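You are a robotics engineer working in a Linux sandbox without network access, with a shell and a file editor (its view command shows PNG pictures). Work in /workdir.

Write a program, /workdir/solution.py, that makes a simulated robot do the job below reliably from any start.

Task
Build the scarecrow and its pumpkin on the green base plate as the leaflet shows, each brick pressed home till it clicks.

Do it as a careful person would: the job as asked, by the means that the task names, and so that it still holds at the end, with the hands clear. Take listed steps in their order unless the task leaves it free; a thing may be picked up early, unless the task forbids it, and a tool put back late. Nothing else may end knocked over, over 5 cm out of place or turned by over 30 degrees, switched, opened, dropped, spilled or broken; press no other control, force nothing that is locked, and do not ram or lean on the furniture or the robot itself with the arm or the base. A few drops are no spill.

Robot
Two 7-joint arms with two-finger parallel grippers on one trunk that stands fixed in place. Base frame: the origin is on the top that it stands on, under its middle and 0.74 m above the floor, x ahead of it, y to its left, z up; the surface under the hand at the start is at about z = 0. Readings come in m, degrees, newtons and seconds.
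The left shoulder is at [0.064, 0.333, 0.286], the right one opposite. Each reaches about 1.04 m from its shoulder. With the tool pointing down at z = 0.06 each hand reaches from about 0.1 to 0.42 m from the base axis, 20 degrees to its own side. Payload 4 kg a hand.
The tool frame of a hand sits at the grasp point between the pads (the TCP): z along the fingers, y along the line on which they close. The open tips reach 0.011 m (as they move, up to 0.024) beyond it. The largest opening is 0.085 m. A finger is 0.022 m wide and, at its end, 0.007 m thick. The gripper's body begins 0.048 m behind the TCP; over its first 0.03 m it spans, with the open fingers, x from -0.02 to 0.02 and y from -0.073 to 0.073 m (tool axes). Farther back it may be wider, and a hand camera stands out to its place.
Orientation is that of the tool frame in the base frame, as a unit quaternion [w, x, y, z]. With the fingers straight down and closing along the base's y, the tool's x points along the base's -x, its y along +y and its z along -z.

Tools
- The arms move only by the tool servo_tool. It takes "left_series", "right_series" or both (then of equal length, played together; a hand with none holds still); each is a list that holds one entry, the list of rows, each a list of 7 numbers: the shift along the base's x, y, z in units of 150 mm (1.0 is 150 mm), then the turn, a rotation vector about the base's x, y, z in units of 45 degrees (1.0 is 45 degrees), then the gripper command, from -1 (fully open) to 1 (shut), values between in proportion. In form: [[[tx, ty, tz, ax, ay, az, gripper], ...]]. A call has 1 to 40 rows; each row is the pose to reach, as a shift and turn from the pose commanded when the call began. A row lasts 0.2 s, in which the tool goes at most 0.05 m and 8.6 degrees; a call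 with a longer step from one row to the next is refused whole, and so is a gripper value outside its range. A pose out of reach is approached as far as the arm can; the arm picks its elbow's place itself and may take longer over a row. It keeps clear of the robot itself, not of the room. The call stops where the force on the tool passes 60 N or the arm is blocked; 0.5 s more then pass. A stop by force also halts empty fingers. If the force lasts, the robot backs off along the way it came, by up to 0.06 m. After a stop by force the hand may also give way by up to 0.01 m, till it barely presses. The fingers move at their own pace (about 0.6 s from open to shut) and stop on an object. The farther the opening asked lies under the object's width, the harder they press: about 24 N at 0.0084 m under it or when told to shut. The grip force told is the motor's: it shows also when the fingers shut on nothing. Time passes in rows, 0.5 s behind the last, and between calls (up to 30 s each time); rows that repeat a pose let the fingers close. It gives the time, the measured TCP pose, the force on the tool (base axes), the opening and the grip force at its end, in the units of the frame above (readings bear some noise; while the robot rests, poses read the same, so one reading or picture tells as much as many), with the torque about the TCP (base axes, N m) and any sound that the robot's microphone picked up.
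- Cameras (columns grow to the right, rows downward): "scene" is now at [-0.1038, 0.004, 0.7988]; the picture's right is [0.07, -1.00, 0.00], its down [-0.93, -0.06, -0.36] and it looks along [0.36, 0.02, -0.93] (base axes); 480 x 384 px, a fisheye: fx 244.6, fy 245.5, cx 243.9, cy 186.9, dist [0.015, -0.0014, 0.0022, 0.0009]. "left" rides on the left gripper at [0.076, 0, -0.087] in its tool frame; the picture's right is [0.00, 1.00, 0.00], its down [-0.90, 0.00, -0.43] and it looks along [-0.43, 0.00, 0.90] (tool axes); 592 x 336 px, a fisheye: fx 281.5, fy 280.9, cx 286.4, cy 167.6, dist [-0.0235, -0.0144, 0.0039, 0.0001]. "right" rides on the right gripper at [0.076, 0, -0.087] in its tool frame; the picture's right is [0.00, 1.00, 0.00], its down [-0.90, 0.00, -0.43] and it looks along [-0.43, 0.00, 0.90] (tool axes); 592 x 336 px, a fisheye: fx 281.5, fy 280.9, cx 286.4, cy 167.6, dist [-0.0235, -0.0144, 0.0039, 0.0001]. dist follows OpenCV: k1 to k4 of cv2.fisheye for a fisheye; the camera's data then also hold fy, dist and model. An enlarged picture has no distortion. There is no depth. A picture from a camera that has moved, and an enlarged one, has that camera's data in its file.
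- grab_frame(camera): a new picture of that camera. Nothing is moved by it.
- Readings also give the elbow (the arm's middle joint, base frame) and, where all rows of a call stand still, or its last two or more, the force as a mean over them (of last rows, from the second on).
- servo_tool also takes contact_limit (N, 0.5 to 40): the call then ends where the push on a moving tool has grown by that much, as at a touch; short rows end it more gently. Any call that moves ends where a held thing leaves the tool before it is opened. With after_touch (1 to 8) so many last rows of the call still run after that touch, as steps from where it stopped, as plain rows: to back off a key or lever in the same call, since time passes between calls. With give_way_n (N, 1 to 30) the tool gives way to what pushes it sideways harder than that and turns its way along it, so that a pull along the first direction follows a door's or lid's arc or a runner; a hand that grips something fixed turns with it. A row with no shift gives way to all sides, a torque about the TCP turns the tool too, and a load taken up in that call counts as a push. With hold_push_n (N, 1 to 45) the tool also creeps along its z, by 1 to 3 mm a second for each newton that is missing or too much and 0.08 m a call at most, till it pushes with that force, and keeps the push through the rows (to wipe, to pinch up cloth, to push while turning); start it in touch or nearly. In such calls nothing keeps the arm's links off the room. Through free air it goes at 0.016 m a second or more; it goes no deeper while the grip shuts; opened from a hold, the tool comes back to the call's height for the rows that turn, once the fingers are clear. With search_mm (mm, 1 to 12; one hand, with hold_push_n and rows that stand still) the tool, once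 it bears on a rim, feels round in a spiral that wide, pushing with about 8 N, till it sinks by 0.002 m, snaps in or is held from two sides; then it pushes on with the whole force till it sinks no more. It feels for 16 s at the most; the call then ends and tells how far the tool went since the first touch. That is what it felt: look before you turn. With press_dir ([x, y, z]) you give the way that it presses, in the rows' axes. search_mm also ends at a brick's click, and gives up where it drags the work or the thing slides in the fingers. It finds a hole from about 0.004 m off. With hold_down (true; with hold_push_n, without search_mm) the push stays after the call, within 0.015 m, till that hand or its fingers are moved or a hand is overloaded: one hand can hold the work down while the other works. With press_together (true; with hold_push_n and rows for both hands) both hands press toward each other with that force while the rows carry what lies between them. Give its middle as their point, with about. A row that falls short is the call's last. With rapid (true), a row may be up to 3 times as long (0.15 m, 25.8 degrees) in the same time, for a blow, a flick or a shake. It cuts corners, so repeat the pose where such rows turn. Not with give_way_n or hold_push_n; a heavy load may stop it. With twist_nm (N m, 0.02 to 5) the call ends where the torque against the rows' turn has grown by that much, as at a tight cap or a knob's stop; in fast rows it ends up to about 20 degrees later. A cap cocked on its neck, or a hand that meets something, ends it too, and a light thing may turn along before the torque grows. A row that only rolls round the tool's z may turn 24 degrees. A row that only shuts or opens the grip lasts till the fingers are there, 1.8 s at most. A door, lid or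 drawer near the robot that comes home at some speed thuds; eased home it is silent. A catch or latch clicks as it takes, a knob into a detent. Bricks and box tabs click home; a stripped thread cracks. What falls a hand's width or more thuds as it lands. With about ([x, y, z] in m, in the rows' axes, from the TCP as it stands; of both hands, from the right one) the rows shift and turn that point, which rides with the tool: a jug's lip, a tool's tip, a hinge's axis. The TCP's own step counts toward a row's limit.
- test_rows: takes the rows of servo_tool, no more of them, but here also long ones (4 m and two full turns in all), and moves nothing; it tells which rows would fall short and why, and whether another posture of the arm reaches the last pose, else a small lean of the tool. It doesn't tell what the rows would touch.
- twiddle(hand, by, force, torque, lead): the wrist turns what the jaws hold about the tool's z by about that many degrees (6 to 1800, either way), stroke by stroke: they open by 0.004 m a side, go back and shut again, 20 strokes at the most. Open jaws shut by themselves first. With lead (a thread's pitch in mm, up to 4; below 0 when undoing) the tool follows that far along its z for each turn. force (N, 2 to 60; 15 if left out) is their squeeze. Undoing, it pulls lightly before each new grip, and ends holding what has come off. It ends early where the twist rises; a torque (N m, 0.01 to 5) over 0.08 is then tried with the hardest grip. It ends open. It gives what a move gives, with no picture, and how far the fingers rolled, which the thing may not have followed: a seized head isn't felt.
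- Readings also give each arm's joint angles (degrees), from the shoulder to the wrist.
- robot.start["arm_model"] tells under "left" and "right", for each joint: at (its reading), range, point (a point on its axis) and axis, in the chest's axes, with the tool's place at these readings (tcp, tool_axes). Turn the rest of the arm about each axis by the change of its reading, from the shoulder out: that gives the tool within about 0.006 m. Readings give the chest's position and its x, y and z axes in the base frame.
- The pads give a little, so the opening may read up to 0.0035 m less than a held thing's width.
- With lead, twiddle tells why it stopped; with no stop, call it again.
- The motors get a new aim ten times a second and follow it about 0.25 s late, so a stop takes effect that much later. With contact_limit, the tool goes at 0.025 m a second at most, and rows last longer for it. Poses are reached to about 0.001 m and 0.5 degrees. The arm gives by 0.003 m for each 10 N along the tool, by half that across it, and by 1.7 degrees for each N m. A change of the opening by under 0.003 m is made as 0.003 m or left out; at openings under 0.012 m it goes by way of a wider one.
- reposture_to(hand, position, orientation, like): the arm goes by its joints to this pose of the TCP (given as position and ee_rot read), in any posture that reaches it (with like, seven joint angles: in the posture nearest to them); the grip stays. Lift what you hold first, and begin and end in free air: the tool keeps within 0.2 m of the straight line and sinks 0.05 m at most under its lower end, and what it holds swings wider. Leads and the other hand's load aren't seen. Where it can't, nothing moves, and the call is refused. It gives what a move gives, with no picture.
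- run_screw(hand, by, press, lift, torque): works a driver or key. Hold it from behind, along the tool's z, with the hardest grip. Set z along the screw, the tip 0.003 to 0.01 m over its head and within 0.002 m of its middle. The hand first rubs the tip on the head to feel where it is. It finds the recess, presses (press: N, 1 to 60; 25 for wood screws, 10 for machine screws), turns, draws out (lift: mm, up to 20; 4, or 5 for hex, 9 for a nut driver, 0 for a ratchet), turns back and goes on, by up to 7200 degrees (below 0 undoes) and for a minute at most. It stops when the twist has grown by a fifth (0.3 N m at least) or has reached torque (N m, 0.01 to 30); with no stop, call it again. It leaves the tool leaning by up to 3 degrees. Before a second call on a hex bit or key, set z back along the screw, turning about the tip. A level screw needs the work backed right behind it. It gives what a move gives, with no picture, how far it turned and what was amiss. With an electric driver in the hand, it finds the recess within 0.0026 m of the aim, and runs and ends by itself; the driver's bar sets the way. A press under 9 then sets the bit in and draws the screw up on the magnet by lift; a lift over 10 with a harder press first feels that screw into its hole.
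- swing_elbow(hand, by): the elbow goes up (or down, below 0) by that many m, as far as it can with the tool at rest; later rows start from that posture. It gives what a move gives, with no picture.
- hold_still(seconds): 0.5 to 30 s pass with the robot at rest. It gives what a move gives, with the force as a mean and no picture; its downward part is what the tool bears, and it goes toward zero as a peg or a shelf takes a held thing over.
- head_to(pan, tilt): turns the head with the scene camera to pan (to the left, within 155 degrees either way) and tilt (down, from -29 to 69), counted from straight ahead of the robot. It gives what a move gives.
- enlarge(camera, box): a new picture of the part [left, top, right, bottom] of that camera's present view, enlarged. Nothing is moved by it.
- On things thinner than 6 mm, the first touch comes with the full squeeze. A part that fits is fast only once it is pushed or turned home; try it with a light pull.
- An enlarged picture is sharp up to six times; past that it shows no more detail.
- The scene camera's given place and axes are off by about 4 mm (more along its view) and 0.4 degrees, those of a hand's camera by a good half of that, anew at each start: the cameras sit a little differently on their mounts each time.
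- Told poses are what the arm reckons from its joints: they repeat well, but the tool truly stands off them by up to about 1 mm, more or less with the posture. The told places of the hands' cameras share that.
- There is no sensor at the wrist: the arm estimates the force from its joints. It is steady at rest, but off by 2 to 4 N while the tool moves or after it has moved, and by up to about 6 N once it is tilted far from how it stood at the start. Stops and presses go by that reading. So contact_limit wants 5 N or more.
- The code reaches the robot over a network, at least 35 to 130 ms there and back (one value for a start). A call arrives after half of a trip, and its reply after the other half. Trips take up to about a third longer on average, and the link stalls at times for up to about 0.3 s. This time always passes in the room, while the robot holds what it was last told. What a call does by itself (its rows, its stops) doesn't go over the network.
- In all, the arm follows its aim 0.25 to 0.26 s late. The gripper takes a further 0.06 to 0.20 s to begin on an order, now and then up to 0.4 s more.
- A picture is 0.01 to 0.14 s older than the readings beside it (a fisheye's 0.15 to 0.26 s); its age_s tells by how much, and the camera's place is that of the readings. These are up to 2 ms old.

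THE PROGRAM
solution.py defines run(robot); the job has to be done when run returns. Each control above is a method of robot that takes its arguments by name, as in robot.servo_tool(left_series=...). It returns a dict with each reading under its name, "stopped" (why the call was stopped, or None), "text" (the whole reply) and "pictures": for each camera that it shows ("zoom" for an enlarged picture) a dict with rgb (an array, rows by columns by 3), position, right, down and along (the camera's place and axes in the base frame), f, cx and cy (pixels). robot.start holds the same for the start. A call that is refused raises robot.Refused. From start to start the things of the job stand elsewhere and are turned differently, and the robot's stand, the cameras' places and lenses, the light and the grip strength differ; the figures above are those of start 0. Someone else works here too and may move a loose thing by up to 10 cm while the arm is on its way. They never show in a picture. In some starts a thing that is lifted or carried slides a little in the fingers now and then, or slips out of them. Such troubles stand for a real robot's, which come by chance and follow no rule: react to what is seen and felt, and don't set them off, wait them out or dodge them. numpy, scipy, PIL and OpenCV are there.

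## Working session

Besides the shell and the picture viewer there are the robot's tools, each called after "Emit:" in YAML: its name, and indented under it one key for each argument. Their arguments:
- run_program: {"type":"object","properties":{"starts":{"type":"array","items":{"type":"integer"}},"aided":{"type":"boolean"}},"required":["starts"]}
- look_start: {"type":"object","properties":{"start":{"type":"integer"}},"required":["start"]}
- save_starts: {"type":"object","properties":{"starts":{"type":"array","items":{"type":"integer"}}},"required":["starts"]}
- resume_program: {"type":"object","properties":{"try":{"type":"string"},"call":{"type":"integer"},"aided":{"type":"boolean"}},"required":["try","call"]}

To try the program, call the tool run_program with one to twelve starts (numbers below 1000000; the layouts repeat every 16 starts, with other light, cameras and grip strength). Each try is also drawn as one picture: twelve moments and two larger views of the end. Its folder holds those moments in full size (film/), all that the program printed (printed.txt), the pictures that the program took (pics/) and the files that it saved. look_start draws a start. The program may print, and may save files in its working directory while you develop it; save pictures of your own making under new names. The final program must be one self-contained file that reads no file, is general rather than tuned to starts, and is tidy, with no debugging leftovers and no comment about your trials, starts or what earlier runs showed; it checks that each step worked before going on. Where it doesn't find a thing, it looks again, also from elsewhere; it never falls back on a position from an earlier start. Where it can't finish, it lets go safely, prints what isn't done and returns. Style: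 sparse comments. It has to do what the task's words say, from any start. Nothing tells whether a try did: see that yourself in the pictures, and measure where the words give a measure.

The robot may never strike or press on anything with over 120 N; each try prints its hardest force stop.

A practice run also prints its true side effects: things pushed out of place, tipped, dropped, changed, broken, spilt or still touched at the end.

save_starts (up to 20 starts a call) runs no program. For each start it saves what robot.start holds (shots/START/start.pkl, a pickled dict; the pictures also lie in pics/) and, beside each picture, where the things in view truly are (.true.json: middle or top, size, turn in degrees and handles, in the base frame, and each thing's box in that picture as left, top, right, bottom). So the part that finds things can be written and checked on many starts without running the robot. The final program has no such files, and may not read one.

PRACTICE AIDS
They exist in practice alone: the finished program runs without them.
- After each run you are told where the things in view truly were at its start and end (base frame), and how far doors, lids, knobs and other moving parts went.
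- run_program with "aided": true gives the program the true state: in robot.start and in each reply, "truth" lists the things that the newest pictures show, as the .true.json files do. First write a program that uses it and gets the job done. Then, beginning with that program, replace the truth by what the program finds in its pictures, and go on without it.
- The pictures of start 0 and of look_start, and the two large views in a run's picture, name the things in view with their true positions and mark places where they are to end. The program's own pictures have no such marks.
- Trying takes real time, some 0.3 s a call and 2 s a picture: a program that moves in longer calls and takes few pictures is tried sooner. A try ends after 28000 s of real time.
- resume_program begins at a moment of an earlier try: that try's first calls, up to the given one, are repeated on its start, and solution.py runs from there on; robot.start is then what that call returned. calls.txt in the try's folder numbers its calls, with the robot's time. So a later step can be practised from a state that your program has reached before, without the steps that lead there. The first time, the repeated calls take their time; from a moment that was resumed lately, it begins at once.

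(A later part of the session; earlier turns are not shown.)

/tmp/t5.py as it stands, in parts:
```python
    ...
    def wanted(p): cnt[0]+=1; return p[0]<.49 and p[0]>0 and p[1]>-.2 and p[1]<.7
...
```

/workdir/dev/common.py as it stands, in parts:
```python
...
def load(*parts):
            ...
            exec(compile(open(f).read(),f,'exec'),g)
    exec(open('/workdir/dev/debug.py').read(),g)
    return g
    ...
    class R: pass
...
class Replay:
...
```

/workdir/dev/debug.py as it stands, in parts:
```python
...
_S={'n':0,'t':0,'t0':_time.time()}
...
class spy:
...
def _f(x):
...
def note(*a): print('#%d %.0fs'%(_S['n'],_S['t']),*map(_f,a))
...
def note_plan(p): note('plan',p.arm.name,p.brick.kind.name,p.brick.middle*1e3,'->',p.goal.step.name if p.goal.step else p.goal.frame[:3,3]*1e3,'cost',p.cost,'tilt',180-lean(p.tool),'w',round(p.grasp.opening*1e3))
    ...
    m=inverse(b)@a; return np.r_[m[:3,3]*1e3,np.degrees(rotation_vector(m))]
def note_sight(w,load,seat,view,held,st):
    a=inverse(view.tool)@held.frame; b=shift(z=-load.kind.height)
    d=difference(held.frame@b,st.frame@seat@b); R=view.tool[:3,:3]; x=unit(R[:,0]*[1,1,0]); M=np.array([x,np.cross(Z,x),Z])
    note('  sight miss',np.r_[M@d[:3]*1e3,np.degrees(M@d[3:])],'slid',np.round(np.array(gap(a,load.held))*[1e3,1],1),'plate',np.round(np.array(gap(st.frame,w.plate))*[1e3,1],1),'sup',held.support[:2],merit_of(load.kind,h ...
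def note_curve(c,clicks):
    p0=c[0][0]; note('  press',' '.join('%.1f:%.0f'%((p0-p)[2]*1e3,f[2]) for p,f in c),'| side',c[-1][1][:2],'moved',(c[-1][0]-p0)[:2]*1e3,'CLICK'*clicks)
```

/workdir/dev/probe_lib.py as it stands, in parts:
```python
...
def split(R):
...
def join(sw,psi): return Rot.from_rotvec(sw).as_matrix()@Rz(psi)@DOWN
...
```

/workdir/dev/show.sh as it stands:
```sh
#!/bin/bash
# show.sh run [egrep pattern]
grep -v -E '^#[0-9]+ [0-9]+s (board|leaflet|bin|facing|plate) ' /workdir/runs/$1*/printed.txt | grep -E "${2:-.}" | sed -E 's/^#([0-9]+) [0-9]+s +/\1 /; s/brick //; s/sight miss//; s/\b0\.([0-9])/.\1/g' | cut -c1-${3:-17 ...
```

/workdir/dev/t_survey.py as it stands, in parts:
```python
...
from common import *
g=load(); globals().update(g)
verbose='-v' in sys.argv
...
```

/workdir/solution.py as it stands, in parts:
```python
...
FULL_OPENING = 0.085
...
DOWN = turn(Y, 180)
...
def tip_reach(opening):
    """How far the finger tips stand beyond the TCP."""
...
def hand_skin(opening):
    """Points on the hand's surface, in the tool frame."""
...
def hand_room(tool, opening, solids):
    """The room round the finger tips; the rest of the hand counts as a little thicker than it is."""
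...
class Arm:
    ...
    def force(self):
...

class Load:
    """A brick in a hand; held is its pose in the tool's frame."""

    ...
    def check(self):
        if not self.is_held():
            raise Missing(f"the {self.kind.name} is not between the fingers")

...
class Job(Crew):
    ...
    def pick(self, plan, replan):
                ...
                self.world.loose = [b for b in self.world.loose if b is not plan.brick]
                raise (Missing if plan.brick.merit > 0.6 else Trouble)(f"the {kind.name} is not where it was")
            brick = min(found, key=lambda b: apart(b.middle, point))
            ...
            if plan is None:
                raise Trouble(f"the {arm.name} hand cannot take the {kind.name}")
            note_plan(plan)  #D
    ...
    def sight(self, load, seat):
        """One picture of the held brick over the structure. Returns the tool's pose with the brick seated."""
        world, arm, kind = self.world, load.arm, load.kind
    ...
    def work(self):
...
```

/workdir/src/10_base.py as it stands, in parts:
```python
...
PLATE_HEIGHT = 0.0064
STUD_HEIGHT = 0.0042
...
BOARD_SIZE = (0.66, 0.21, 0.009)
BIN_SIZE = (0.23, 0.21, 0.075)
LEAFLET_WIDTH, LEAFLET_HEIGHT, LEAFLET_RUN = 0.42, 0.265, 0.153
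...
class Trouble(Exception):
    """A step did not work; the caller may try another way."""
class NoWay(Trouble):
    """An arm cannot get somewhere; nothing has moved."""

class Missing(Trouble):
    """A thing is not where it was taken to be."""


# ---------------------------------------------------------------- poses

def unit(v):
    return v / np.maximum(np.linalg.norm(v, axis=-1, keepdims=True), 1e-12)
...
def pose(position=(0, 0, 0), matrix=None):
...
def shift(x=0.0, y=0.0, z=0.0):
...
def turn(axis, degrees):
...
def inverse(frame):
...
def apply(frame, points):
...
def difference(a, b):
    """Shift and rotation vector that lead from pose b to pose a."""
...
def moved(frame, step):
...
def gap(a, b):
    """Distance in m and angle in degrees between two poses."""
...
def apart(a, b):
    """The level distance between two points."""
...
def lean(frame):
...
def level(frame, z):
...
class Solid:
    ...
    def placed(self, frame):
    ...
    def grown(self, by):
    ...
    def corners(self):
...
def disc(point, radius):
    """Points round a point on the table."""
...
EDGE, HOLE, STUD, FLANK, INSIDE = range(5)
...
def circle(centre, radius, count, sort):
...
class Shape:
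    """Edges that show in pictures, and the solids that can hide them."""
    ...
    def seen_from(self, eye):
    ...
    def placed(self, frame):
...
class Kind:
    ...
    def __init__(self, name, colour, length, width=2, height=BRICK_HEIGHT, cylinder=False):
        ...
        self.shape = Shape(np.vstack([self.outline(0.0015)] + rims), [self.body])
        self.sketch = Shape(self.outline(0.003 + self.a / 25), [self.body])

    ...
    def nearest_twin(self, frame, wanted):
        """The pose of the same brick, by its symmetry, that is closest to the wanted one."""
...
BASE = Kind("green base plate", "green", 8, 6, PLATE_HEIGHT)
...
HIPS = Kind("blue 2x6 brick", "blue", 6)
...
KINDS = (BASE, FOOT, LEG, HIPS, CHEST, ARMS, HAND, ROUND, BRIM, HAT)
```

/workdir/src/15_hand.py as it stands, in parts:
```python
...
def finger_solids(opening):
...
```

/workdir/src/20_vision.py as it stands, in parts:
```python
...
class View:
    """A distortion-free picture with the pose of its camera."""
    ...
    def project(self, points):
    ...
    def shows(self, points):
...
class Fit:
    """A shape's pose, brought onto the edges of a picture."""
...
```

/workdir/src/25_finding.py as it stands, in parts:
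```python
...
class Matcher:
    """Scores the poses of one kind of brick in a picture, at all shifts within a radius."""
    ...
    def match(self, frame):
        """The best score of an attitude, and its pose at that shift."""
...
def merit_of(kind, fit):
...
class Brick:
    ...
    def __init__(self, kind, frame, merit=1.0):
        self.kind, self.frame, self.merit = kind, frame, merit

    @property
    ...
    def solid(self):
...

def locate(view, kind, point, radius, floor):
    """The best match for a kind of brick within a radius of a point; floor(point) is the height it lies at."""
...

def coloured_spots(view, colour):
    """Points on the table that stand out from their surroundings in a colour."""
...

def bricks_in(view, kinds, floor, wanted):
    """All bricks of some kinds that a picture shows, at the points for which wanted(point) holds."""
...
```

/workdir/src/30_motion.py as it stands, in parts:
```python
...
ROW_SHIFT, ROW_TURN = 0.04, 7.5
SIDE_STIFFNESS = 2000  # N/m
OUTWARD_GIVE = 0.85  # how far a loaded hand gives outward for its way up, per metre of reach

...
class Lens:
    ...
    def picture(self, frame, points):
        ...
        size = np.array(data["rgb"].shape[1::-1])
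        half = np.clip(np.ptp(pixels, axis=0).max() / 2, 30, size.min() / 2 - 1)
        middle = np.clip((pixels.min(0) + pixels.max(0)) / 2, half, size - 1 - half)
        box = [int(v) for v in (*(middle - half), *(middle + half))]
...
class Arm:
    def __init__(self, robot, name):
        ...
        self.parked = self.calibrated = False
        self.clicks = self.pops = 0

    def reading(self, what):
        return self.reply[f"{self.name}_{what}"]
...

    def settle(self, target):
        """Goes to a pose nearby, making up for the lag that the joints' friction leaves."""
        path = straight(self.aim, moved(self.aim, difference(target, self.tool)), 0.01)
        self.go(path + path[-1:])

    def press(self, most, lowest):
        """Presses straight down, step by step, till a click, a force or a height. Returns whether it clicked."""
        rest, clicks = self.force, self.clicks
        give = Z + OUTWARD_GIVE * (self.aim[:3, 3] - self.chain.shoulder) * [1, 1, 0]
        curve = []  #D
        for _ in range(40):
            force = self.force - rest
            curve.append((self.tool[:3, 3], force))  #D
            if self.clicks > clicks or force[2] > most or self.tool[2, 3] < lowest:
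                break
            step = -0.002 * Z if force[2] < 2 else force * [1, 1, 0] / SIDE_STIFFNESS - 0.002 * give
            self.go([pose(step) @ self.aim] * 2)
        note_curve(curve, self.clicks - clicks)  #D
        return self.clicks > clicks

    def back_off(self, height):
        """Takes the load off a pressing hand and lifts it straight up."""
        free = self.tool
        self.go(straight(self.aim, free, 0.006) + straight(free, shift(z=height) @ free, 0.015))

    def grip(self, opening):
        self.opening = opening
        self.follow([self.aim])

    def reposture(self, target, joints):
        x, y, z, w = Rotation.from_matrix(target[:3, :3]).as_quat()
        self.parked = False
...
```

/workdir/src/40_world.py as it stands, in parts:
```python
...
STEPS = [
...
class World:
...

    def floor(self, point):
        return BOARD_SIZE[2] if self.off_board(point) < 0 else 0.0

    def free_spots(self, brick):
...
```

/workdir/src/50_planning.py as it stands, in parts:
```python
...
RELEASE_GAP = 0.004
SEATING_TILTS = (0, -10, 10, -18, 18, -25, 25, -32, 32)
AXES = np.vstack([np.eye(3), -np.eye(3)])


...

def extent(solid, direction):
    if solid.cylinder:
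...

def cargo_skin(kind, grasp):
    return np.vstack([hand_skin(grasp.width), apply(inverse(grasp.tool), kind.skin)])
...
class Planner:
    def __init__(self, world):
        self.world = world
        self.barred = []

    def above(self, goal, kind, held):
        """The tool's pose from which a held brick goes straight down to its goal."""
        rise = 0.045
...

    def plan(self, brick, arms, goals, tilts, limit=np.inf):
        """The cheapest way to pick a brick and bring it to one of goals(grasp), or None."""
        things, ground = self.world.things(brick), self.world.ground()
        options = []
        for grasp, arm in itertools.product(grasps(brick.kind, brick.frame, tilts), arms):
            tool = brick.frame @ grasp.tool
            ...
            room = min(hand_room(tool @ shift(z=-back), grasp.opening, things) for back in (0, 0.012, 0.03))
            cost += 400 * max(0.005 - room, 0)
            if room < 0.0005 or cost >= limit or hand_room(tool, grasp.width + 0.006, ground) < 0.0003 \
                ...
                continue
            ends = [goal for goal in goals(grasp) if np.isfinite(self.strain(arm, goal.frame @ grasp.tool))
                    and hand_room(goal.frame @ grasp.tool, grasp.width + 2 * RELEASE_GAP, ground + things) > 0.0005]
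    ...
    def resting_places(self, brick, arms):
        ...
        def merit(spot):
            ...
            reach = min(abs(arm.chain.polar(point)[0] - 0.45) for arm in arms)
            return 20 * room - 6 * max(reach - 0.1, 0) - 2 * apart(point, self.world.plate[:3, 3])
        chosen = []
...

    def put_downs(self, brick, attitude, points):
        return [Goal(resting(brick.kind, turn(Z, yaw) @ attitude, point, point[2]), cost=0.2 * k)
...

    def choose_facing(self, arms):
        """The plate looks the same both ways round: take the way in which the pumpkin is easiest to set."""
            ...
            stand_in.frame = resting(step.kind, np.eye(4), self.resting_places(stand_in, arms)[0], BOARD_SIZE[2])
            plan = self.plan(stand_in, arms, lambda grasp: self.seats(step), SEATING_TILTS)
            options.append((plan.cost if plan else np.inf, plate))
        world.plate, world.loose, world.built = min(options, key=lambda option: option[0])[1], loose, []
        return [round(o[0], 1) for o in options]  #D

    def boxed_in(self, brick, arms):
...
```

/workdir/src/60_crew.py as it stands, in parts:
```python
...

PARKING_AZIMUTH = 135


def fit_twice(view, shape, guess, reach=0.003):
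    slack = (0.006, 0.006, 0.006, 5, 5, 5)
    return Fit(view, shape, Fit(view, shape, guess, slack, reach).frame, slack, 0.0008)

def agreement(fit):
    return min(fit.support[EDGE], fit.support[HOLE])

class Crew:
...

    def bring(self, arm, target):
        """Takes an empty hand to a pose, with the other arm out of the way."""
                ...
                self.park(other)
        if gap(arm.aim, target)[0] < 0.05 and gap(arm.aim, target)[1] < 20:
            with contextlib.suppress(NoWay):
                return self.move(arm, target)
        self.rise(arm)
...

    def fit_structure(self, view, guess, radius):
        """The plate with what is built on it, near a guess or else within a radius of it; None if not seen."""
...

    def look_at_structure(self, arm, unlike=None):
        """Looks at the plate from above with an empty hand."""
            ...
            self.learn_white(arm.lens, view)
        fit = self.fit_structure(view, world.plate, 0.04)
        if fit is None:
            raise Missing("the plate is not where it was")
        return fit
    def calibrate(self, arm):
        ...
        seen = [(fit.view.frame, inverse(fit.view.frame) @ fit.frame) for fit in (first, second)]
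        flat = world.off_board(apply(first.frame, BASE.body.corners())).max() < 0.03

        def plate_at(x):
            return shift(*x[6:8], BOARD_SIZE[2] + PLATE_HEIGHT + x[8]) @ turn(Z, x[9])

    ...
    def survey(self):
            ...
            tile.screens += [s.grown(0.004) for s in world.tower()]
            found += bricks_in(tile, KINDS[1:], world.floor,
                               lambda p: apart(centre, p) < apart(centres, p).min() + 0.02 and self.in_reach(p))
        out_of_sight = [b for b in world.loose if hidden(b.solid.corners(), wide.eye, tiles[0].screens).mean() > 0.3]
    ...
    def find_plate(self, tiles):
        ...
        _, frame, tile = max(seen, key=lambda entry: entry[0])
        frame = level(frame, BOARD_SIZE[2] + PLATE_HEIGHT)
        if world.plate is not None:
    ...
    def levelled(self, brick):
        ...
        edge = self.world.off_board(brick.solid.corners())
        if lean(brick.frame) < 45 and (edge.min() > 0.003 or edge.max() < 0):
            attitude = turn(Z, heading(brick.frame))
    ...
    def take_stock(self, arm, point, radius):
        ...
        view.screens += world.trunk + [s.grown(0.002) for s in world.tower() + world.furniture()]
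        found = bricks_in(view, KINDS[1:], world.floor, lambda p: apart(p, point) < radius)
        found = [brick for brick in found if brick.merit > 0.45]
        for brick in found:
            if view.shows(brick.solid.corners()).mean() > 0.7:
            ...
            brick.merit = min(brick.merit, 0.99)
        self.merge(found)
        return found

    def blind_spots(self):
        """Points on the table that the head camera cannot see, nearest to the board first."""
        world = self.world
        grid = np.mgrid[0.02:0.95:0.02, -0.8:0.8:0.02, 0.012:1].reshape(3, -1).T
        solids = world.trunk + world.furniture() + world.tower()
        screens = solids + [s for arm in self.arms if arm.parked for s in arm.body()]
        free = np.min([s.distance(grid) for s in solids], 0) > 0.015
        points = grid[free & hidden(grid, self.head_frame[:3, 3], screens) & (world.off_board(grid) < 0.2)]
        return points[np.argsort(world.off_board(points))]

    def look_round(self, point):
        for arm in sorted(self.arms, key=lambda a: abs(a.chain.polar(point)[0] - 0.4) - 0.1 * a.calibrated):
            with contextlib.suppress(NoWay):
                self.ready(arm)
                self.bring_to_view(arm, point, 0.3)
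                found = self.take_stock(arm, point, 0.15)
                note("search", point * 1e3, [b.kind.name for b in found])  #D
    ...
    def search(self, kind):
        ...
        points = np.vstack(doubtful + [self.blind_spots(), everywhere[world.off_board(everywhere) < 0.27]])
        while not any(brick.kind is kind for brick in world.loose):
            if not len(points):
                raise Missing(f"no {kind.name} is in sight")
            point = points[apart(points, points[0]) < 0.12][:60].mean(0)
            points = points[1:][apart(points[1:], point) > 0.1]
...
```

```bash
cd /workdir && export OMP_NUM_THREADS=1 OPENBLAS_NUM_THREADS=1 && ls /tmp/sights_*; cat > /tmp/b.py <<'E'
import sys; sys.path.insert(0,'/workdir/dev')
from common import *
import numpy as np
g=load(); globals().update(g)
K={k.name:k for k in KINDS}; ST={s.name:s for s in STEPS}
def mk(s):
    v=View(s['rgb'],s['cam'],s['f'],*s['c']); v.white=s['white']; v.tool=s['tool']
    v.screens=[x.placed(v.tool).grown(.001) for x in finger_solids(s['width'])]
    return v
def variant(s,sl,hs):
    v=mk(s); k=K[s['kind']]; w=World([]); w.built=[ST[n] for n in s['built']]
    h=s['hf']
    if hs: 
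        h=Fit(v,k.shape,h,hs,.0008).frame
    v.screens=v.screens+[k.hull.placed(h).grown(.0005)]
    f=s['sf']
    if sl:
        for _ in range(2): f=Fit(v,w.structure(),level(f,.0154),sl,.0015).frame
    return f@s['seat']@inverse(h)@v.tool, f
V={'asis':(None,None),'lev.1':((.006,.006,.006,.1,.1,5),None),'lev.02':((.006,.006,.006,.02,.02,5),None),'lev.02z':((.006,.006,.0001,.02,.02,5),None),'lev.05z.3':((.006,.006,.0003,.05,.05,5),None)}
if __name__=='__main__':
  res={n:[] for n in V}
  for run in ('016_start1','016_start3'):
    S,_=pickle.load(open(f'/tmp/sights_{run}.pkl','rb'))
    for i in range(1,len(S)):
        a,b=S[i-1],S[i]
        if a['built']!=b['built'] or (run.endswith('3') and b['n']>260): continue
        z=(b['hf']@inverse(b['sf']@b['seat']))[2,3]; z=(b['hf'][2,3]-(b['sf']@b['seat'])[2,3])*1e3
        if z>3.3: continue
        # last hover sight of this brick
        j=max(j for j in range(i) if S[j]['built']==b['built'] and S[j]['hf'][2,3]-(S[j]['sf']@S[j]['seat'])[2,3]>.008)
        line='%s %-8s z%.1f'%(run[-1],b['kind'][:9],z)
        for n,(sl,hs) in V.items():
            e=[]
            for s in (S[j-1],S[j],b):
                t,f=variant(s,sl,hs); bot=inverse(b['tool'])@b['hf']@shift(z=-K[b['kind']].height)
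                d=difference(t@bot,b['tool']@bot); x=unit(b['tool'][:3,0]*[1,1,0]); e.append([d[:3]@x*1e3,d[:3]@np.cross(Z,x)*1e3,d[2]*1e3+z,np.degrees(d[5]),f[2,3]*1e3-15.4,lean(f)])
            res[n].append(e)
            if n in('asis','lev.02'): line+=' | '+' '.join(_f(np.array(x[:2])) for x in e[1:])+' %.1f %.2f'%tuple(e[1][4:])
        print(line)
  for n in V:
    r=np.array(res[n]); print(n,*[_f(np.sqrt((r[:,k,:4]**2).mean(0))) for k in range(3)],'mean',_f(r[:,1,:3].mean(0)))
E
sed -i 's/^g=load(); globals().update(g)/g=load(); globals().update({k:v for k,v in g.items() if k!="__name__"})/' /tmp/b.py; python3 /tmp/b.py
```

```text
/tmp/sights_016_start1.pkl
/tmp/sights_016_start3.pkl
1 brown 2x3 z0.5 | [-0.68 -0.46] [-0.58 0.06] 0.3 0.04 | [-0.69 -0.46] [-0.58 0.06] 0.3 0.00
1 brown 2x3 z0.5 | [-0.41 0.21] [-0.02 -0.01] 0.3 0.11 | [-0.40 0.23] [-0.04 0.03] 0.3 0.00
1 blue 2x2  z-0.2 | [0.15 0.09] [0.02 -0.06] 0.5 0.19 | [0.14 0.15] [-0.02 -0.00] 0.5 0.00
1 blue 2x2  z0.4 | [-0.32 -0.17] [-0.14 -0.00] 0.0 0.20 | [-0.28 -0.13] [-0.11 0.05] 0.0 0.00
1 blue 2x6  z2.8 | [-0.14 -0.02] [0.07 0.08] 0.1 0.10 | [-0.15 -0.09] [0.07 0.00] 0.0 0.00
1 red 2x4 b z3.0 | [0.06 0.22] [-0.16 0.07] 0.1 0.23 | [0.21 0.18] [-0.01 0.06] 0.1 0.00
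1 red 2x8 b z1.3 | [0.40 0.33] [0.18 0.83] 0.5 0.62 | [0.04 -0.45] [-0.13 0.13] 0.2 0.00
1 yellow 2x z0.0 | [-0.23 -0.19] [0.29 -0.11] -0.0 0.13 | [-0.19 -0.09] [0.30 -0.03] -0.0 0.01
1 yellow 2x z-0.1 | [0.14 0.02] [0.02 0.39] 0.5 0.10 | [0.34 0.08] [0.06 0.33] 0.8 0.00
1 orange ro z-0.4 | [-0.42 0.09] [0.35 0.12] 0.2 0.13 | [-0.43 0.13] [0.26 0.16] 0.1 0.02
1 black 2x4 z-0.3 | [0.33 0.20] [0.14 0.02] 0.4 0.22 | [0.51 0.14] [0.21 -0.01] 0.3 0.01
1 black 2x2 z0.0 | [-0.03 -0.15] [-0.03 -0.07] 0.2 0.20 | [0.18 -0.21] [0.11 -0.23] 0.1 0.02
1 orange ro z-0.6 | [0.02 -1.02] [1.01 -0.03] 0.7 0.37 | [0.33 -1.03] [0.77 -0.07] 0.7 0.00
3 brown 2x3 z0.1 | [-0.42 -0.44] [0.14 -0.16] 0.0 0.23 | [-0.25 -0.48] [0.34 -0.21] 0.3 0.00
3 brown 2x3 z0.5 | [0.13 -0.45] [-0.73 -0.10] -0.3 0.28 | [0.24 -0.34] [-0.66 -0.16] -0.4 0.00
3 blue 2x2  z-0.3 | [0.51 -0.21] [0.20 -0.31] 0.2 0.17 | [0.49 -0.18] [0.19 -0.27] 0.0 0.00
3 blue 2x2  z0.7 | [0.41 0.12] [-0.43 -0.01] -0.1 0.08 | [0.39 0.14] [-0.46 -0.00] -0.2 0.00
3 blue 2x6  z0.8 | [-0.09 -0.15] [-0.13 -0.33] 0.5 0.41 | [-0.09 0.18] [-0.21 -0.07] 0.4 0.00
3 red 2x4 b z2.9 | [-0.32 -0.05] [-0.11 -0.10] -0.2 0.17 | [-0.31 0.12] [-0.09 -0.02] -0.3 0.00
asis [0.45 0.36 0.32 0.29] [0.33 0.33 0.38 0.25] [0.36 0.25 0.00 0.20] mean [-0.05 -0.11 0.22]
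lev.1 [0.44 0.37 0.31 0.28] [0.32 0.33 0.32 0.24] [0.32 0.14 0.15 0.18] mean [-0.02 -0.12 0.19]
lev.02 [0.46 0.37 0.31 0.28] [0.34 0.34 0.34 0.24] [0.33 0.14 0.21 0.18] mean [0.01 -0.11 0.19]
lev.02z [0.48 0.38 0.32 0.28] [0.40 0.32 0.31 0.24] [0.26 0.12 0.21 0.17] mean [-0.06 -0.11 0.06]
lev.05z.3 [0.45 0.37 0.30 0.28] [0.33 0.33 0.29 0.25] [0.30 0.13 0.15 0.18] mean [-0.06 -0.11 0.13]
```

```bash
cd /workdir && export OMP_NUM_THREADS=1 OPENBLAS_NUM_THREADS=1 && cat > /tmp/c.py <<'E'
exec(open('/tmp/b.py').read().split("V={")[0])
ims=[]
for run in ('016_start1','016_start3'):
    S,_=pickle.load(open(f'/tmp/sights_{run}.pkl','rb'))
    for s in (S[-3],S[-2]) if run.endswith('1') else (S[-2],S[-1]):
        v=mk(s); w=World([]); w.built=[ST[n] for n in s['built']]; k=K[s['kind']]
        v.screens+=[k.hull.placed(s['hf'])]
        im=s['rgb'].copy(); ed=w.structure().seen_from(apply(inverse(s['sf']),v.eye)); P=apply(s['sf'],ed[:,:3]); P=P[v.shows(P)]
        for p in v.project(P): cv2.circle(im,(int(p[0]),int(p[1])),1,(255,0,255),-1)
        ims.append(cv2.resize(im,(420,420),interpolation=cv2.INTER_AREA))
cv2.imwrite('/tmp/p.png',np.vstack([np.hstack(ims[:2]),np.hstack(ims[2:])])[...,::-1])
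E
python3 /tmp/c.py; dev/show.sh 014_start0 'left the tool|!!' 150; ls /tmp/sights_*
```

```text
61 >  F [-.90 .30 1.40] z 96.20 w .00 ['stopped in row 6 (left hand): the held thing left the tool; the commanded pose is now the measured one']
61 !! the left arm stopped: stopped in row 6 (left hand): the held thing left the tool; the commanded pose is now the measured one
83 >  F [.10 1.20 -.60] z 89.50 w .00 ['stopped in row 3 (left hand): the held thing left the tool; the commanded pose is now the measured one']
83 !! the left arm stopped: stopped in row 3 (left hand): the held thing left the tool; the commanded pose is now the measured one
243 >  F [-1.00 1.10 -.80] z 88.90 w .00 ['stopped in row 3 (right hand): the held thing left the tool; the commanded pose is now the measured one']
243 !! the right arm stopped: stopped in row 3 (right hand): the held thing left the tool; the commanded pose is now the measured one
344 >  F [-2.50 2.00 .40] z 186.20 w .00 ['heard: thud', 'stopped in row 14 (right hand): the held thing left the tool; the commanded pose is now the 
344 !! the right arm stopped: stopped in row 14 (right hand): the held thing left the tool; the commanded pose is now the measured one
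/tmp/sights_014_start0.pkl
/tmp/sights_016_start1.pkl
/tmp/sights_016_start3.pkl
```

View /tmp/p.png

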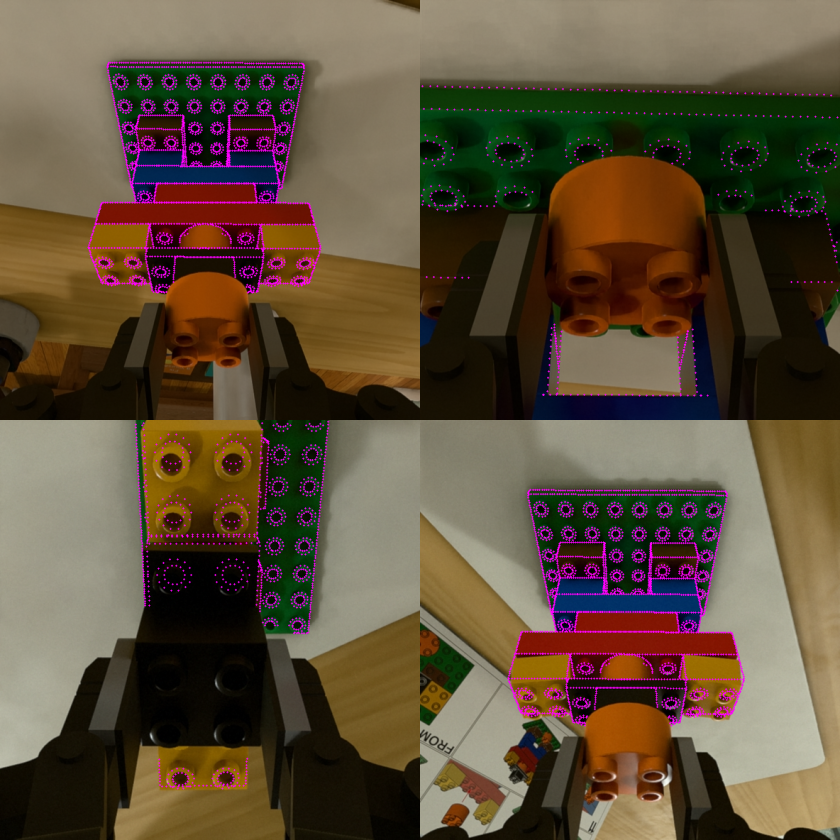

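```bash
cd /workdir && export OMP_NUM_THREADS=1 OPENBLAS_NUM_THREADS=1 && cat > /tmp/rep2.py <<'E'
import sys; sys.path.insert(0,'/workdir/dev')
from common import *
import numpy as np, io, contextlib
run=sys.argv[1]; r=Replay(run); g={}
exec(open(r.dir+'/solution.py').read(),g)
out=[]
old=g['Arm'].settle
def settle(s,t):
    e0=g['difference'](s.tool,s.aim); old(s,t); out.append((e0,g['difference'](s.tool,s.aim),g['difference'](s.tool,t),s.force[2],g['gap'](s.tool,t)[0]))
g['Arm'].settle=settle
J=g['Job'](r)
try:
    with contextlib.redirect_stdout(io.StringIO()): J.work()
except BaseException as e: pass
K=np.repeat([1e3,57.3],3); o=[x for x in out if abs(x[3])<2 and abs(x[0][2])<.0015 and abs(x[1][2])<.0015]
a,b,c=(np.array([x[k] for x in o])*K for k in range(3))
np.set_printoptions(precision=2,suppress=True)
print(run,len(o),'lag mean',b.mean(0),'rms',np.sqrt((b**2).mean(0)),'corr',(a*b).sum(0)/(a*a).sum(0),'settled rms',np.sqrt((c**2).mean(0)))
E
python3 /tmp/rep2.py 016_start1 & python3 /tmp/rep2.py 016_start3; wait
```

```text
016_start1 80 lag mean [-0.06 -0.08  0.22  0.06 -0.01  0.05] rms [0.4  0.49 0.47 0.23 0.16 0.24] corr [0.58 0.69 0.66 0.63 0.32 0.6 ] settled rms [0.36 0.4  0.38 0.2  0.19 0.22]
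016_start3 76 lag mean [ 0.05 -0.07  0.02  0.06 -0.01  0.02] rms [0.42 0.42 0.4  0.25 0.19 0.24] corr [0.46 0.54 0.62 0.73 0.6  0.62] settled rms [0.43 0.4  0.36 0.19 0.18 0.21]
```

```bash
cd /workdir && cp -r src /tmp/src_v1 && python3 - <<'E'
import re
def sub(path, old, new, count=1):
    s=open(path).read(); assert old in s,(path,old); open(path,'w').write(s.replace(old,new,count))
p='src/10_base.py'
sub(p,'''class Missing(Trouble):
    """A thing is not where it was taken to be."""
''','''class Missing(Trouble):
    """A thing is not where it was taken to be."""


class Stuck(Exception):
    """The job cannot be finished."""
''')
sub(p,'''BIN_SIZE = (0.23''','''PLATE_TOP = BOARD_SIZE[2] + PLATE_HEIGHT
BIN_SIZE = (0.23''')
sub(p,'''        self.sketch = Shape(''','''        self.fallen = [(turn(X, 180), self.turns[1]), (turn(X, 90), 360)]
        if length != width or cylinder:
            self.fallen.append((turn(X, 90) @ turn(Z, 45 if cylinder else 90), 360))
        self.sketch = Shape(''')

p='src/30_motion.py'
s=open(p).read()
a=s.index('    def settle(self, target):'); b=s.index('    def back_off(self, height):')
s=s[:a]+'''    def settle(self, target):
        """Goes to a pose nearby, making up for the lag that the joints' friction leaves."""
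        path = straight(self.aim, moved(target, LASTING_LAG * difference(self.aim, self.tool)), 0.01)
        self.go(path + path[-1:])
        self.idle_force = self.force

    def dab(self, target, height):
        """Goes to a height over a pose nearby and comes down on it gently."""
        over = shift(z=height) @ moved(target, LASTING_LAG * difference(self.aim, self.tool) * [1, 1, 0, 0, 0, 1])
        up = straight(self.aim, shift(z=over[2, 3] - self.aim[2, 3]) @ self.aim, 0.006)
        down = straight(over, shift(z=-height) @ over, 0.002)
        self.go(up + straight(up[-1], over, 0.004) + down + down[-1:])

    def press(self, most, lowest, clicks=1):
        """Presses straight down, step by step, till it has clicked, a force is reached or the hand slips."""
        start, before = self.tool[:3, 3], self.clicks
        give = Z + OUTWARD_GIVE * (start - self.chain.shoulder) * [1, 1, 0]
        curve = []  #D
        for _ in range(40):
            force, point = self.force - self.idle_force, self.tool[:3, 3]
            curve.append((point, force))  #D
            if self.clicks >= before + clicks or force[2] > most or point[2] < lowest or apart(point, start) > 0.004:
                break
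            step = -0.002 * Z if force[2] < 2 else force * [1, 1, 0] / SIDE_STIFFNESS - 0.002 * give
            self.go([pose(step) @ self.aim] * 2)
        note_curve(curve, self.clicks - before)  #D

    def unload(self):
        self.go(straight(self.aim, self.tool, 0.006))

'''+s[b:]
a=s.index('    def back_off(self, height):'); b=s.index('    def grip(self, opening):')
s=s[:a]+'''    def back_off(self, height):
        """Takes the load off a pressing hand and lifts it straight up."""
        free = self.tool
        self.go(straight(self.aim, free, 0.006) + straight(free, shift(z=height) @ free, 0.015))

'''+s[b:]
s=s.replace('''SIDE_STIFFNESS = 2000  # N/m
''','''LASTING_LAG = 0.6  # the share of the hand's lag that outlasts a short move
SIDE_STIFFNESS = 2000  # N/m
''')
s=s.replace('''        self.clicks = self.pops = 0
''','''        self.clicks = self.pops = 0
        self.idle_force = self.force
''')
s=s.replace('''        half = np.clip(np.ptp(pixels, axis=0).max() / 2, 30, size.min() / 2 - 1)
''','''        half = np.minimum(max(np.ptp(pixels, axis=0).max() / 2, 30), np.minimum(size / 2 - 1, 0.68 * size.min()))
''')
open(p,'w').write(s)

p='src/40_world.py'
sub(p,'''    def floor(self, point):
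        return BOARD_SIZE[2] if self.off_board(point) < 0 else 0.0
''','''    def off_plate(self, point):
        if self.plate is None:
            return np.inf
        return (np.abs(apply(inverse(self.plate), point))[..., :2] - BASE.body.half[:2]).max(-1)

    def plate_is_level(self):
        return self.off_board(apply(self.plate, BASE.body.corners())).max() < 0.03

    def floor(self, point):
        """The height at which a loose brick lies at a point."""
        if self.off_plate(point) < 0:
            return self.plate[2, 3] + STUD_HEIGHT
        return BOARD_SIZE[2] if self.off_board(point) < 0 else 0.0

    def of_kind(self, kind):
        return [brick for brick in self.loose if brick.kind is kind]

    def strays(self):
        """The loose bricks that lie on the plate or on what is built."""
        return [brick for brick in self.loose if self.off_plate(apply(brick.frame, brick.kind.skin)).min() < -0.004]

    def forget(self, brick):
        self.loose = [other for other in self.loose if other is not brick]
''')

p='src/50_planning.py'
s=open(p).read()
s=s.replace('''SEATING_TILTS = (0, -10, 10, -18, 18, -25, 25, -32, 32)
''','''SEATING_TILTS = (0, -10, 10, -18, 18, -25, 25, -32, 32)
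CARRYING_TILTS = (0, -12, 12, -24, 24, -34, 34, -44, 44)
''')
s=s.replace('''def extent(solid, direction):''','''def standing(up):
    """An attitude in which a given direction in the brick points up."""
    side = unit(np.cross(up, np.eye(3)[np.abs(up).argmin()]))
    return pose(matrix=np.array([side, np.cross(up, side), up]))


def next_ups(kind, up):
    """The directions in a fallen brick to bring up next, each a quarter turn that the fingers can span."""
    sideways = [turn(Z, a)[:3, 0] for a in range(0, 360, 30 if kind.cylinder else 90)]
    if up[2]:
        spanned = [new for new in sideways if extent(kind.body, np.cross(up, new)) < 0.033]
        return [new for new in spanned if extent(kind.body, new) < 0.02] or spanned
    return [Z] if extent(kind.body, np.cross(up, Z)) < 0.033 else [X, -X]


def extent(solid, direction):''')
s=s.replace('''def cargo_skin(kind, grasp):''','''def turning_grasps(kind, up, new):
    """Slanting grasps with which the hand clears the table both before and after a quarter turn."""
    width = 2 * extent(kind.hull, np.cross(up, new))
    for sign, tilt, space in itertools.product((1, -1), (45, 35, 55), (0.008, 0.0035)):
        closing, cos, sin = sign * np.cross(up, new), np.cos(np.radians(tilt)), np.sin(np.radians(tilt))
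        along, tip = -up * cos - new * sin, kind.hull.frame[:3, 3]
        for way, slope in ((up, sin), (new, cos)):
            half = extent(kind.hull, way)
            tip = tip + way * max(half - 0.02, 0.011 * slope + 0.002 - half)
        tool = pose(tip - along * tip_reach(width), np.c_[np.cross(closing, along), closing, along])
        yield Grasp(tool, width, width + 2 * space, 0.5 if space < 0.005 else 0)


def cargo_skin(kind, grasp):''')
s=s.replace('''        self.barred = []

    def above''','''        self.barred = []
        self.worst_direct = 3.5

    def above''')
s=s.replace('''    def plan(self, brick, arms, goals, tilts, limit=np.inf):
        """The cheapest way to pick a brick and bring it to one of goals(grasp), or None."""''','''    def plan(self, brick, arms, choice, goals, limit=np.inf):
        """The cheapest way to pick a brick with one of a choice of grasps and bring it to a goal, or None."""''')
s=s.replace("itertools.product(grasps(brick.kind, brick.frame, tilts), arms)","itertools.product(choice, arms)")
s=s.replace("for goal in goals(grasp) if","for goal in goals if")
s=s.replace("cost += 400 * max(0.005 - room, 0)","cost += 400 * max(0.005 - room, 0) + 600 * max(0.0025 - room, 0)")
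s=s.replace('''            return 20 * room - 6 * max(reach - 0.1, 0) - 2 * apart(point, self.world.plate[:3, 3])''','''            distance = apart(point, self.world.plate[:3, 3])
            return 20 * room - 6 * max(reach - 0.1, 0) - 2 * distance - 12 * max(0.17 - distance, 0)''')
a=s.index('    def put_downs(self'); b=s.index('    def choose_facing')
s=s[:a]+'''    def put_downs(self, brick, up, arms):
        return [Goal(resting(brick.kind, turn(Z, yaw) @ standing(up), point, point[2]), cost=0.2 * k)
                for k, point in enumerate(self.resting_places(brick, arms)) for yaw in range(0, 360, 45)]

    def toward(self, step, brick, arms):
        """The next move that gets a brick nearer to its seat: straight there, turned over or to a better place."""
        if upward(brick.kind, brick.frame)[2] < 1:
            return self.turn_over(brick, arms) or self.aside(brick, arms)
        choice = grasps(brick.kind, brick.frame, SEATING_TILTS)
        return self.plan(brick, arms, choice, self.seats(step), self.worst_direct) or self.aside(brick, arms)

    def aside(self, brick, arms):
        goals = self.put_downs(brick, upward(brick.kind, brick.frame), arms)
        return self.plan(brick, arms, grasps(brick.kind, brick.frame, CARRYING_TILTS), goals)

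    def turn_over(self, brick, arms):
        up, best = upward(brick.kind, brick.frame), None
        for new in next_ups(brick.kind, up):
            choice, goals = turning_grasps(brick.kind, up, new), self.put_downs(brick, new, arms)
            best = self.plan(brick, arms, choice, goals, best.cost if best else np.inf) or best
        return best

    def pressing_poses(self, arm, point):
        """Poses of the shut hand with its tips on a point, the most upright first."""
        solids, facing = self.world.solids(), split_turn(DOWN, arm.aim)[1]
        for tilt, yaw in itertools.product(SEATING_TILTS, (0, 90, -90, 180)):
            tips = pose(point) @ turn(Z, facing + yaw) @ DOWN @ turn(Y, tilt)
            tool = tips @ shift(0.011 * np.sign(tilt), 0, -tip_reach(0))
            if np.isfinite(self.strain(arm, tool)) and hand_room(shift(z=0.004) @ tool, 0, solids) > 0.002:
                yield tool

'''+s[b:]
s=s.replace('''            plan = self.plan(stand_in, arms, lambda grasp: self.seats(step), SEATING_TILTS)''','''            plan = self.plan(stand_in, arms, grasps(step.kind, stand_in.frame, SEATING_TILTS), self.seats(step))''')
open(p,'w').write(s)

p='src/25_finding.py'
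s=open(p).read()
a=s.index('def locate(view'); b=s.index('def coloured_spots')
s=s[:a]+'''def best_turns(matcher, attitude, period, point, floor):
    """The two best turns about the vertical of a brick in some attitude: score, yaw and pose."""
    kind = matcher.kind
    yaws = np.arange(0, period, yaw_step(kind))
    first = [matcher.match(resting(kind, turn(Z, yaw) @ attitude, point, floor(point))) for yaw in yaws]
    scores = np.array([score for score, _ in first])
    peaks = np.flatnonzero((scores >= np.roll(scores, 1)) & (scores >= np.roll(scores, -1)) & (scores > 0.25))
    for k in peaks[np.argsort(-scores[peaks])][:2]:
        middle = apply(first[k][1], kind.body.frame[:3, 3])
        score, frame = matcher.match(resting(kind, turn(Z, yaws[k]) @ attitude, middle, floor(middle)))
        yield score, yaws[k], frame


def yaw_step(kind):
    return np.clip(np.degrees(0.002 / kind.radius), 3, 8)


def locate(view, kind, point, radius, floor, fallen=False):
    """The best match for an upright or fallen brick near a point; floor(point) is the height it lies at."""
    matcher = Matcher(view, kind, point, radius)
    steepest = min(30.0, np.degrees(0.6 * BOARD_SIZE[2] / kind.b))
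    slopes, guesses = (0.5, 1.1), []
    if fallen:
        slopes = (1.7, 2.3)
        for attitude, period in kind.fallen:
            guesses += [(score, frame) for score, _, frame in best_turns(matcher, attitude, period, point, floor)]
    for score, yaw, frame in best_turns(matcher, np.eye(4), kind.turns[1], point, floor):
        middle = apply(frame, kind.body.frame[:3, 3])
        lowest = min(map(floor, disc(middle, kind.radius)))
        guesses += [] if fallen else [(score, frame)]
        for way, slope, more in itertools.product(range(0, 360, 45), slopes, (-1, 0, 1)):
            attitude = turn(turn(Z, yaw + way)[:3, 0], slope * steepest) @ turn(Z, yaw + more * yaw_step(kind))
            score, frame = matcher.match(resting(kind, attitude, middle, lowest))
            guesses.append((score - 0.01, frame))
    guesses.sort(key=lambda guess: -guess[0])
    found = [refine(view, kind, frame) for score, frame in guesses[:5 if fallen else 3] if score > 0.25]
    return max(found, key=lambda brick: brick.merit, default=None)


def refine(view, kind, frame, reach=0.002):
    fit = Fit(view, kind.shape, frame, (0.005, 0.005, 0.005, 8, 8, 8), reach)
    fit = Fit(view, kind.shape, fit.frame, (0.004, 0.004, 0.003, 5, 5, 5), 0.001)
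    return Brick(kind, fit.frame, merit_of(kind, fit))


'''+s[b:]
a=s.index('def bricks_in(view')
s=s[:a]+'''def bricks_in(view, floor, wanted, beyond_doubt):
    """All bricks that a picture shows, at the points for which wanted(point) holds."""
    found = []
    for colour in dict.fromkeys(kind.colour for kind in KINDS[1:]):
        for point in coloured_spots(view, colour):
            if not wanted(point) or any(b.kind.colour == colour and b.solid.distance(point) < 0.008 for b in found):
                continue
            seen = []
            for fallen in (False, True):
                if all(brick.merit < beyond_doubt for brick in seen):
                    more = [locate(view, kind, point, kind.radius, floor, fallen) for kind in KINDS if kind.colour == colour]
                    for brick in filter(None, more):
                        brick.merit -= 0.05 * fallen
                        if brick.merit > 0.4 and brick.solid.distance(point) < 0.01:
                            seen.append(brick)
            if seen:
                found.append(max(seen, key=lambda brick: brick.merit))
    return found
'''
open(p,'w').write(s)

p='src/60_crew.py'
s=open(p).read()
s=s.replace('''def fit_twice(view, shape, guess, reach=0.003):
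    slack = (0.006, 0.006, 0.006, 5, 5, 5)
    return''','''FREE = (0.006, 0.006, 0.006, 5, 5, 5)
LEVEL = (0.006, 0.006, 0.0005, 0.05, 0.05, 5)


def fit_twice(view, shape, guess, reach=0.003, slack=FREE):
    return''').replace('PARKING_AZIMUTH = 135\n\n\nFREE','PARKING_AZIMUTH = 135\nFREE')
s=s.replace("    return min(fit.support[EDGE], fit.support[HOLE])","    return (fit.support[EDGE] + fit.support[HOLE] + min(fit.support[EDGE], fit.support[HOLE])) / 3")
a=s.index('    def fit_structure(self'); b=s.index('    def look_at_structure')
s=s[:a]+'''    def fit_structure(self, arm, view, radius):
        """The plate with what is built on it, where it was or else within a radius; None if it is not seen."""
        world = self.world
        shape, guess = world.structure(), world.plate

        def fitted(frame):
            if arm.calibrated and world.plate_is_level() and world.off_board(frame[:3, 3]) < -0.05:
                first = Fit(view, shape, level(frame, PLATE_TOP), LEVEL, 0.003)
                return Fit(view, shape, level(first.frame, PLATE_TOP), LEVEL, 0.0012)
            return fit_twice(view, shape, frame)

        fits = [fitted(guess)]
        for height in (0, -0.006, 0.006):
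            if max(map(agreement, fits)) > 0.55:
                break
            plate = locate(view, BASE, guess[:3, 3], radius, lambda point: BOARD_SIZE[2] + height)
            if plate:
                frame = BASE.nearest_twin(plate.frame, guess)
                fits += [fitted(frame @ turn(Z, t)) for t in ((0, 180) if world.built else (0,))]
        best = max(fits, key=agreement)
        if len(fits) > 1 or agreement(best) < .6: note("structure", len(fits), best.support[:2], best.shown)  #D
        return best if agreement(best) > 0.42 else None

'''+s[b:]
s=s.replace("fit = self.fit_structure(view, world.plate, 0.04)","fit = self.fit_structure(arm, view, 0.04)")
s=s.replace("flat = world.off_board(apply(first.frame, BASE.body.corners())).max() < 0.03","flat = world.plate_is_level()")
s=s.replace("BOARD_SIZE[2] + PLATE_HEIGHT + x[8]","PLATE_TOP + x[8]").replace("level(frame, BOARD_SIZE[2] + PLATE_HEIGHT)","level(frame, PLATE_TOP)")
s=s.replace('''            found += bricks_in(tile, KINDS[1:], world.floor,
                               lambda p: apart(centre, p) < apart(centres, p).min() + 0.02 and self.in_reach(p))''','''            found += bricks_in(tile, world.floor,
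                               lambda p: apart(centre, p) < apart(centres, p).min() + 0.02 and self.in_reach(p), 0.6)''')
s=s.replace('''        if lean(brick.frame) < 45 and (edge.min() > 0.003 or edge.max() < 0):''','''        if lean(brick.frame) < 25 and (edge.min() > 0.003 or edge.max() < 0):''')
s=s.replace('''        found = bricks_in(view, KINDS[1:], world.floor, lambda p: apart(p, point) < radius)
        found = [brick for brick in found if brick.merit > 0.45]
''','''        found = bricks_in(view, world.floor, lambda p: apart(p, point) < radius, 0.8)
        followed = [refine(view, b.kind, b.frame, 0.004) for b in world.loose if apart(b.middle, point) < radius]
        found = [b for b in found if b.merit > 0.45] + [b for b in followed if b.merit > 0.62]
''')
s=s.replace('''        self.merge(found)
        return found

    def blind_spots''','''        self.merge(found)
        return [brick for brick in found if brick in world.loose]

    def look_on_structure(self, arm, kind):
        """Looks for a brick that has come to lie on what is built."""
        world = self.world
        fit = self.look_at_structure(arm)
        world.plate, view, tower = fit.frame, fit.view, world.tower()
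        view.screens += [solid for step, solid in zip(world.built, tower) if step.kind is kind]
        seen = []
        for support, frame in [(BASE, world.plate)] + [(step.kind, world.plate @ step.seat) for step in world.built]:
            floor = frame[2, 3] + STUD_HEIGHT
            brick = locate(view, kind, apply(frame, 0.012 * Z), support.radius, lambda point: floor)
            if brick and brick.merit > 0.55 and all(solid.distance(brick.middle) > 0.001 for solid in tower):
                seen.append(brick)
        note("on structure", [(b.middle.round(3), round(b.merit, 2)) for b in seen])  #D
        self.merge(sorted(seen, key=lambda brick: brick.merit)[-1:])

    def blind_spots''')
s=s.replace('''    def look_round(self, point):
        for arm in sorted(self.arms, key=lambda a: abs(a.chain.polar(point)[0] - 0.4) - 0.1 * a.calibrated):''','''    def arms_for(self, point):
        return sorted(self.arms, key=lambda a: abs(a.chain.polar(point)[0] - 0.4) - 0.1 * a.calibrated + 0.1 * a.parked)

    def look_round(self, point, again=False):
        for arm in self.arms_for(point):''')
s=s.replace("self.bring_to_view(arm, point, 0.3)\n","self.bring_to_view(arm, point, 0.3, unlike=arm.aim if again else None)\n")
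s=s.replace('''        while not any(brick.kind is kind for brick in world.loose):
            if not len(points):
                raise Missing(f"no {kind.name} is in sight")
''','''        while not world.of_kind(kind):
            if not len(points):
                raise Stuck(f"no {kind.name} is to be found")
''')
open(p,'w').write(s)
E
cat > src/70_job.py <<'E'


# ---------------------------------------------------------------- handling bricks

GRIP_PRESS, TOP_PRESS = 20, 50  # N
ENGAGED, SEATED = 0.0034, 0.0015  # heights over the seat
DABS = [(0, 0)] * 2 + [r * turn(Z, a + 1e5 * r)[:2, 0] for r in (0.0007, 0.0013) for a in (0, 180, 60, 240, 120, 300)]


class Load:
    """A brick in a hand; held is its pose in the tool's frame."""

    def __init__(self, plan):
        self.arm, self.kind, self.grasp, self.goal = plan.arm, plan.brick.kind, plan.grasp, plan.goal
        self.held, self.setbacks = inverse(plan.grasp.tool), 0

    def is_held(self):
        return abs(self.arm.width - self.grasp.width) < 0.005

    def check(self):
        if not self.is_held():
            raise Trouble(f"the {self.kind.name} is not between the fingers")

    def skin(self):
        return np.vstack([hand_skin(self.grasp.width), apply(self.held, self.kind.skin)])

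    def fit(self, view):
        """Finds the brick in a picture from its hand, also if it has slid."""
        guess, tips = view.tool @ self.held, view.tool @ shift(z=0.015)
        slides = itertools.product((0, -0.004, 0.004, -0.008, 0.008), (0, 0.004, -0.004, 0.008), (0, -8, 8, -18, 18))
        fits = []
        for x, z, pitch in sorted(slides, key=lambda s: abs(s[0]) + abs(s[1]) + 0.0004 * abs(s[2])):
            slid = tips @ shift(x, 0, z) @ turn(Y, pitch) @ inverse(tips) @ guess
            fits.append(fit_twice(view, self.kind.shape, slid, 0.002))
            if fits[-1].support[EDGE] > 0.8 or agreement(fits[-1]) > 0.58:
                break
        best = max(fits, key=agreement)
        note_held(self, view, best, len(fits))  #D
        self.held = inverse(view.tool) @ best.frame
        return best.frame


class Handler(Crew):
    load = None

    def look_closely(self, plan, replan):
        """Goes over a brick and plans anew from a close look, till the hand is where the plan begins."""
        arm, kind = plan.arm, plan.brick.kind
        for _ in range(4):
            arm.opening = max(plan.grasp.opening, 0.06)
            self.bring(arm, plan.approach)
            point = plan.brick.middle
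            for radius in (kind.radius + 0.035, 0.17):
                found = [brick for brick in self.take_stock(arm, point, radius) if brick.kind is kind]
                if found:
                    break
            else:
                self.world.forget(plan.brick)
                raise (Missing if plan.brick.merit > 0.6 else Trouble)(f"the {kind.name} is not where it was")
            brick = min(found, key=lambda b: apart(b.middle, point))
            note("  seen", (brick.middle - point) * 1e3, "z", brick.solid.corners()[:, 2].min() * 1e3, "lean", lean(brick.frame), "merit", brick.merit)  #D
            plan = replan(brick, [arm])
            if plan is None:
                raise Trouble(f"the {arm.name} hand cannot take the {kind.name}")
            note_plan(plan)  #D
            distance, angle = gap(plan.approach, arm.aim)
            if distance < 0.025 and angle < 15 and brick.merit > 1:
                return plan
        self.bring(arm, plan.approach)
        return plan

    def pick(self, plan):
        arm, name = plan.arm, plan.brick.kind.name
        arm.opening = plan.grasp.opening
        near = plan.tool @ shift(z=-0.028)
        path = straight(arm.aim, plan.approach) + straight(plan.approach, near)
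        self.planner.barred.append((arm, plan.tool))
        if not arm.can_follow(path + [plan.tool]):
            raise NoWay(f"the {arm.name} hand does not get to the {name}")
        arm.go(path)
        for _ in range(2):
            stopped = arm.follow(straight(arm.aim, plan.tool, 0.005), contact_limit=8)
            if not stopped or gap(arm.tool, plan.tool)[0] < 0.002:
                break
        else:
            arm.follow(straight(arm.aim, plan.approach))
            raise Trouble(f"the fingers met something at the {name}")
        arm.grip(0)
        load = Load(plan)
        if not load.is_held():
            arm.grip(plan.grasp.opening)
            arm.follow(straight(arm.aim, plan.approach))
            raise Trouble(f"the fingers missed the {name}")
        self.load = load
        self.planner.barred.clear()
        self.world.forget(plan.brick)
        arm.go(straight(arm.aim, lifted(plan.tool), 0.02))
        load.check()

    def release(self):
        load, self.load = self.load, None
        load.arm.grip(min(load.grasp.width + 2 * RELEASE_GAP, FULL_OPENING))

    def sight(self, seat, touching=False):
        """One picture of the held brick over the structure. Returns the tool's pose with the brick seated."""
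        world, load = self.world, self.load
        arm, kind = load.arm, load.kind
        load.check()
        brick = kind.hull.placed(arm.tool @ load.held)
        below = kind.hull.placed(world.plate @ seat).grown(0.016)
        view = arm.look(np.vstack([brick.grown(0.006).corners(), below.corners(), disc(world.plate[:3, 3], 0.05)]))
        view.screens.append(kind.hull.placed(load.fit(view)).grown(0.0005))
        structure = self.fit_structure(arm, view, 0.06)
        if structure:
            note_sight(world, load, seat, view, structure)  #D
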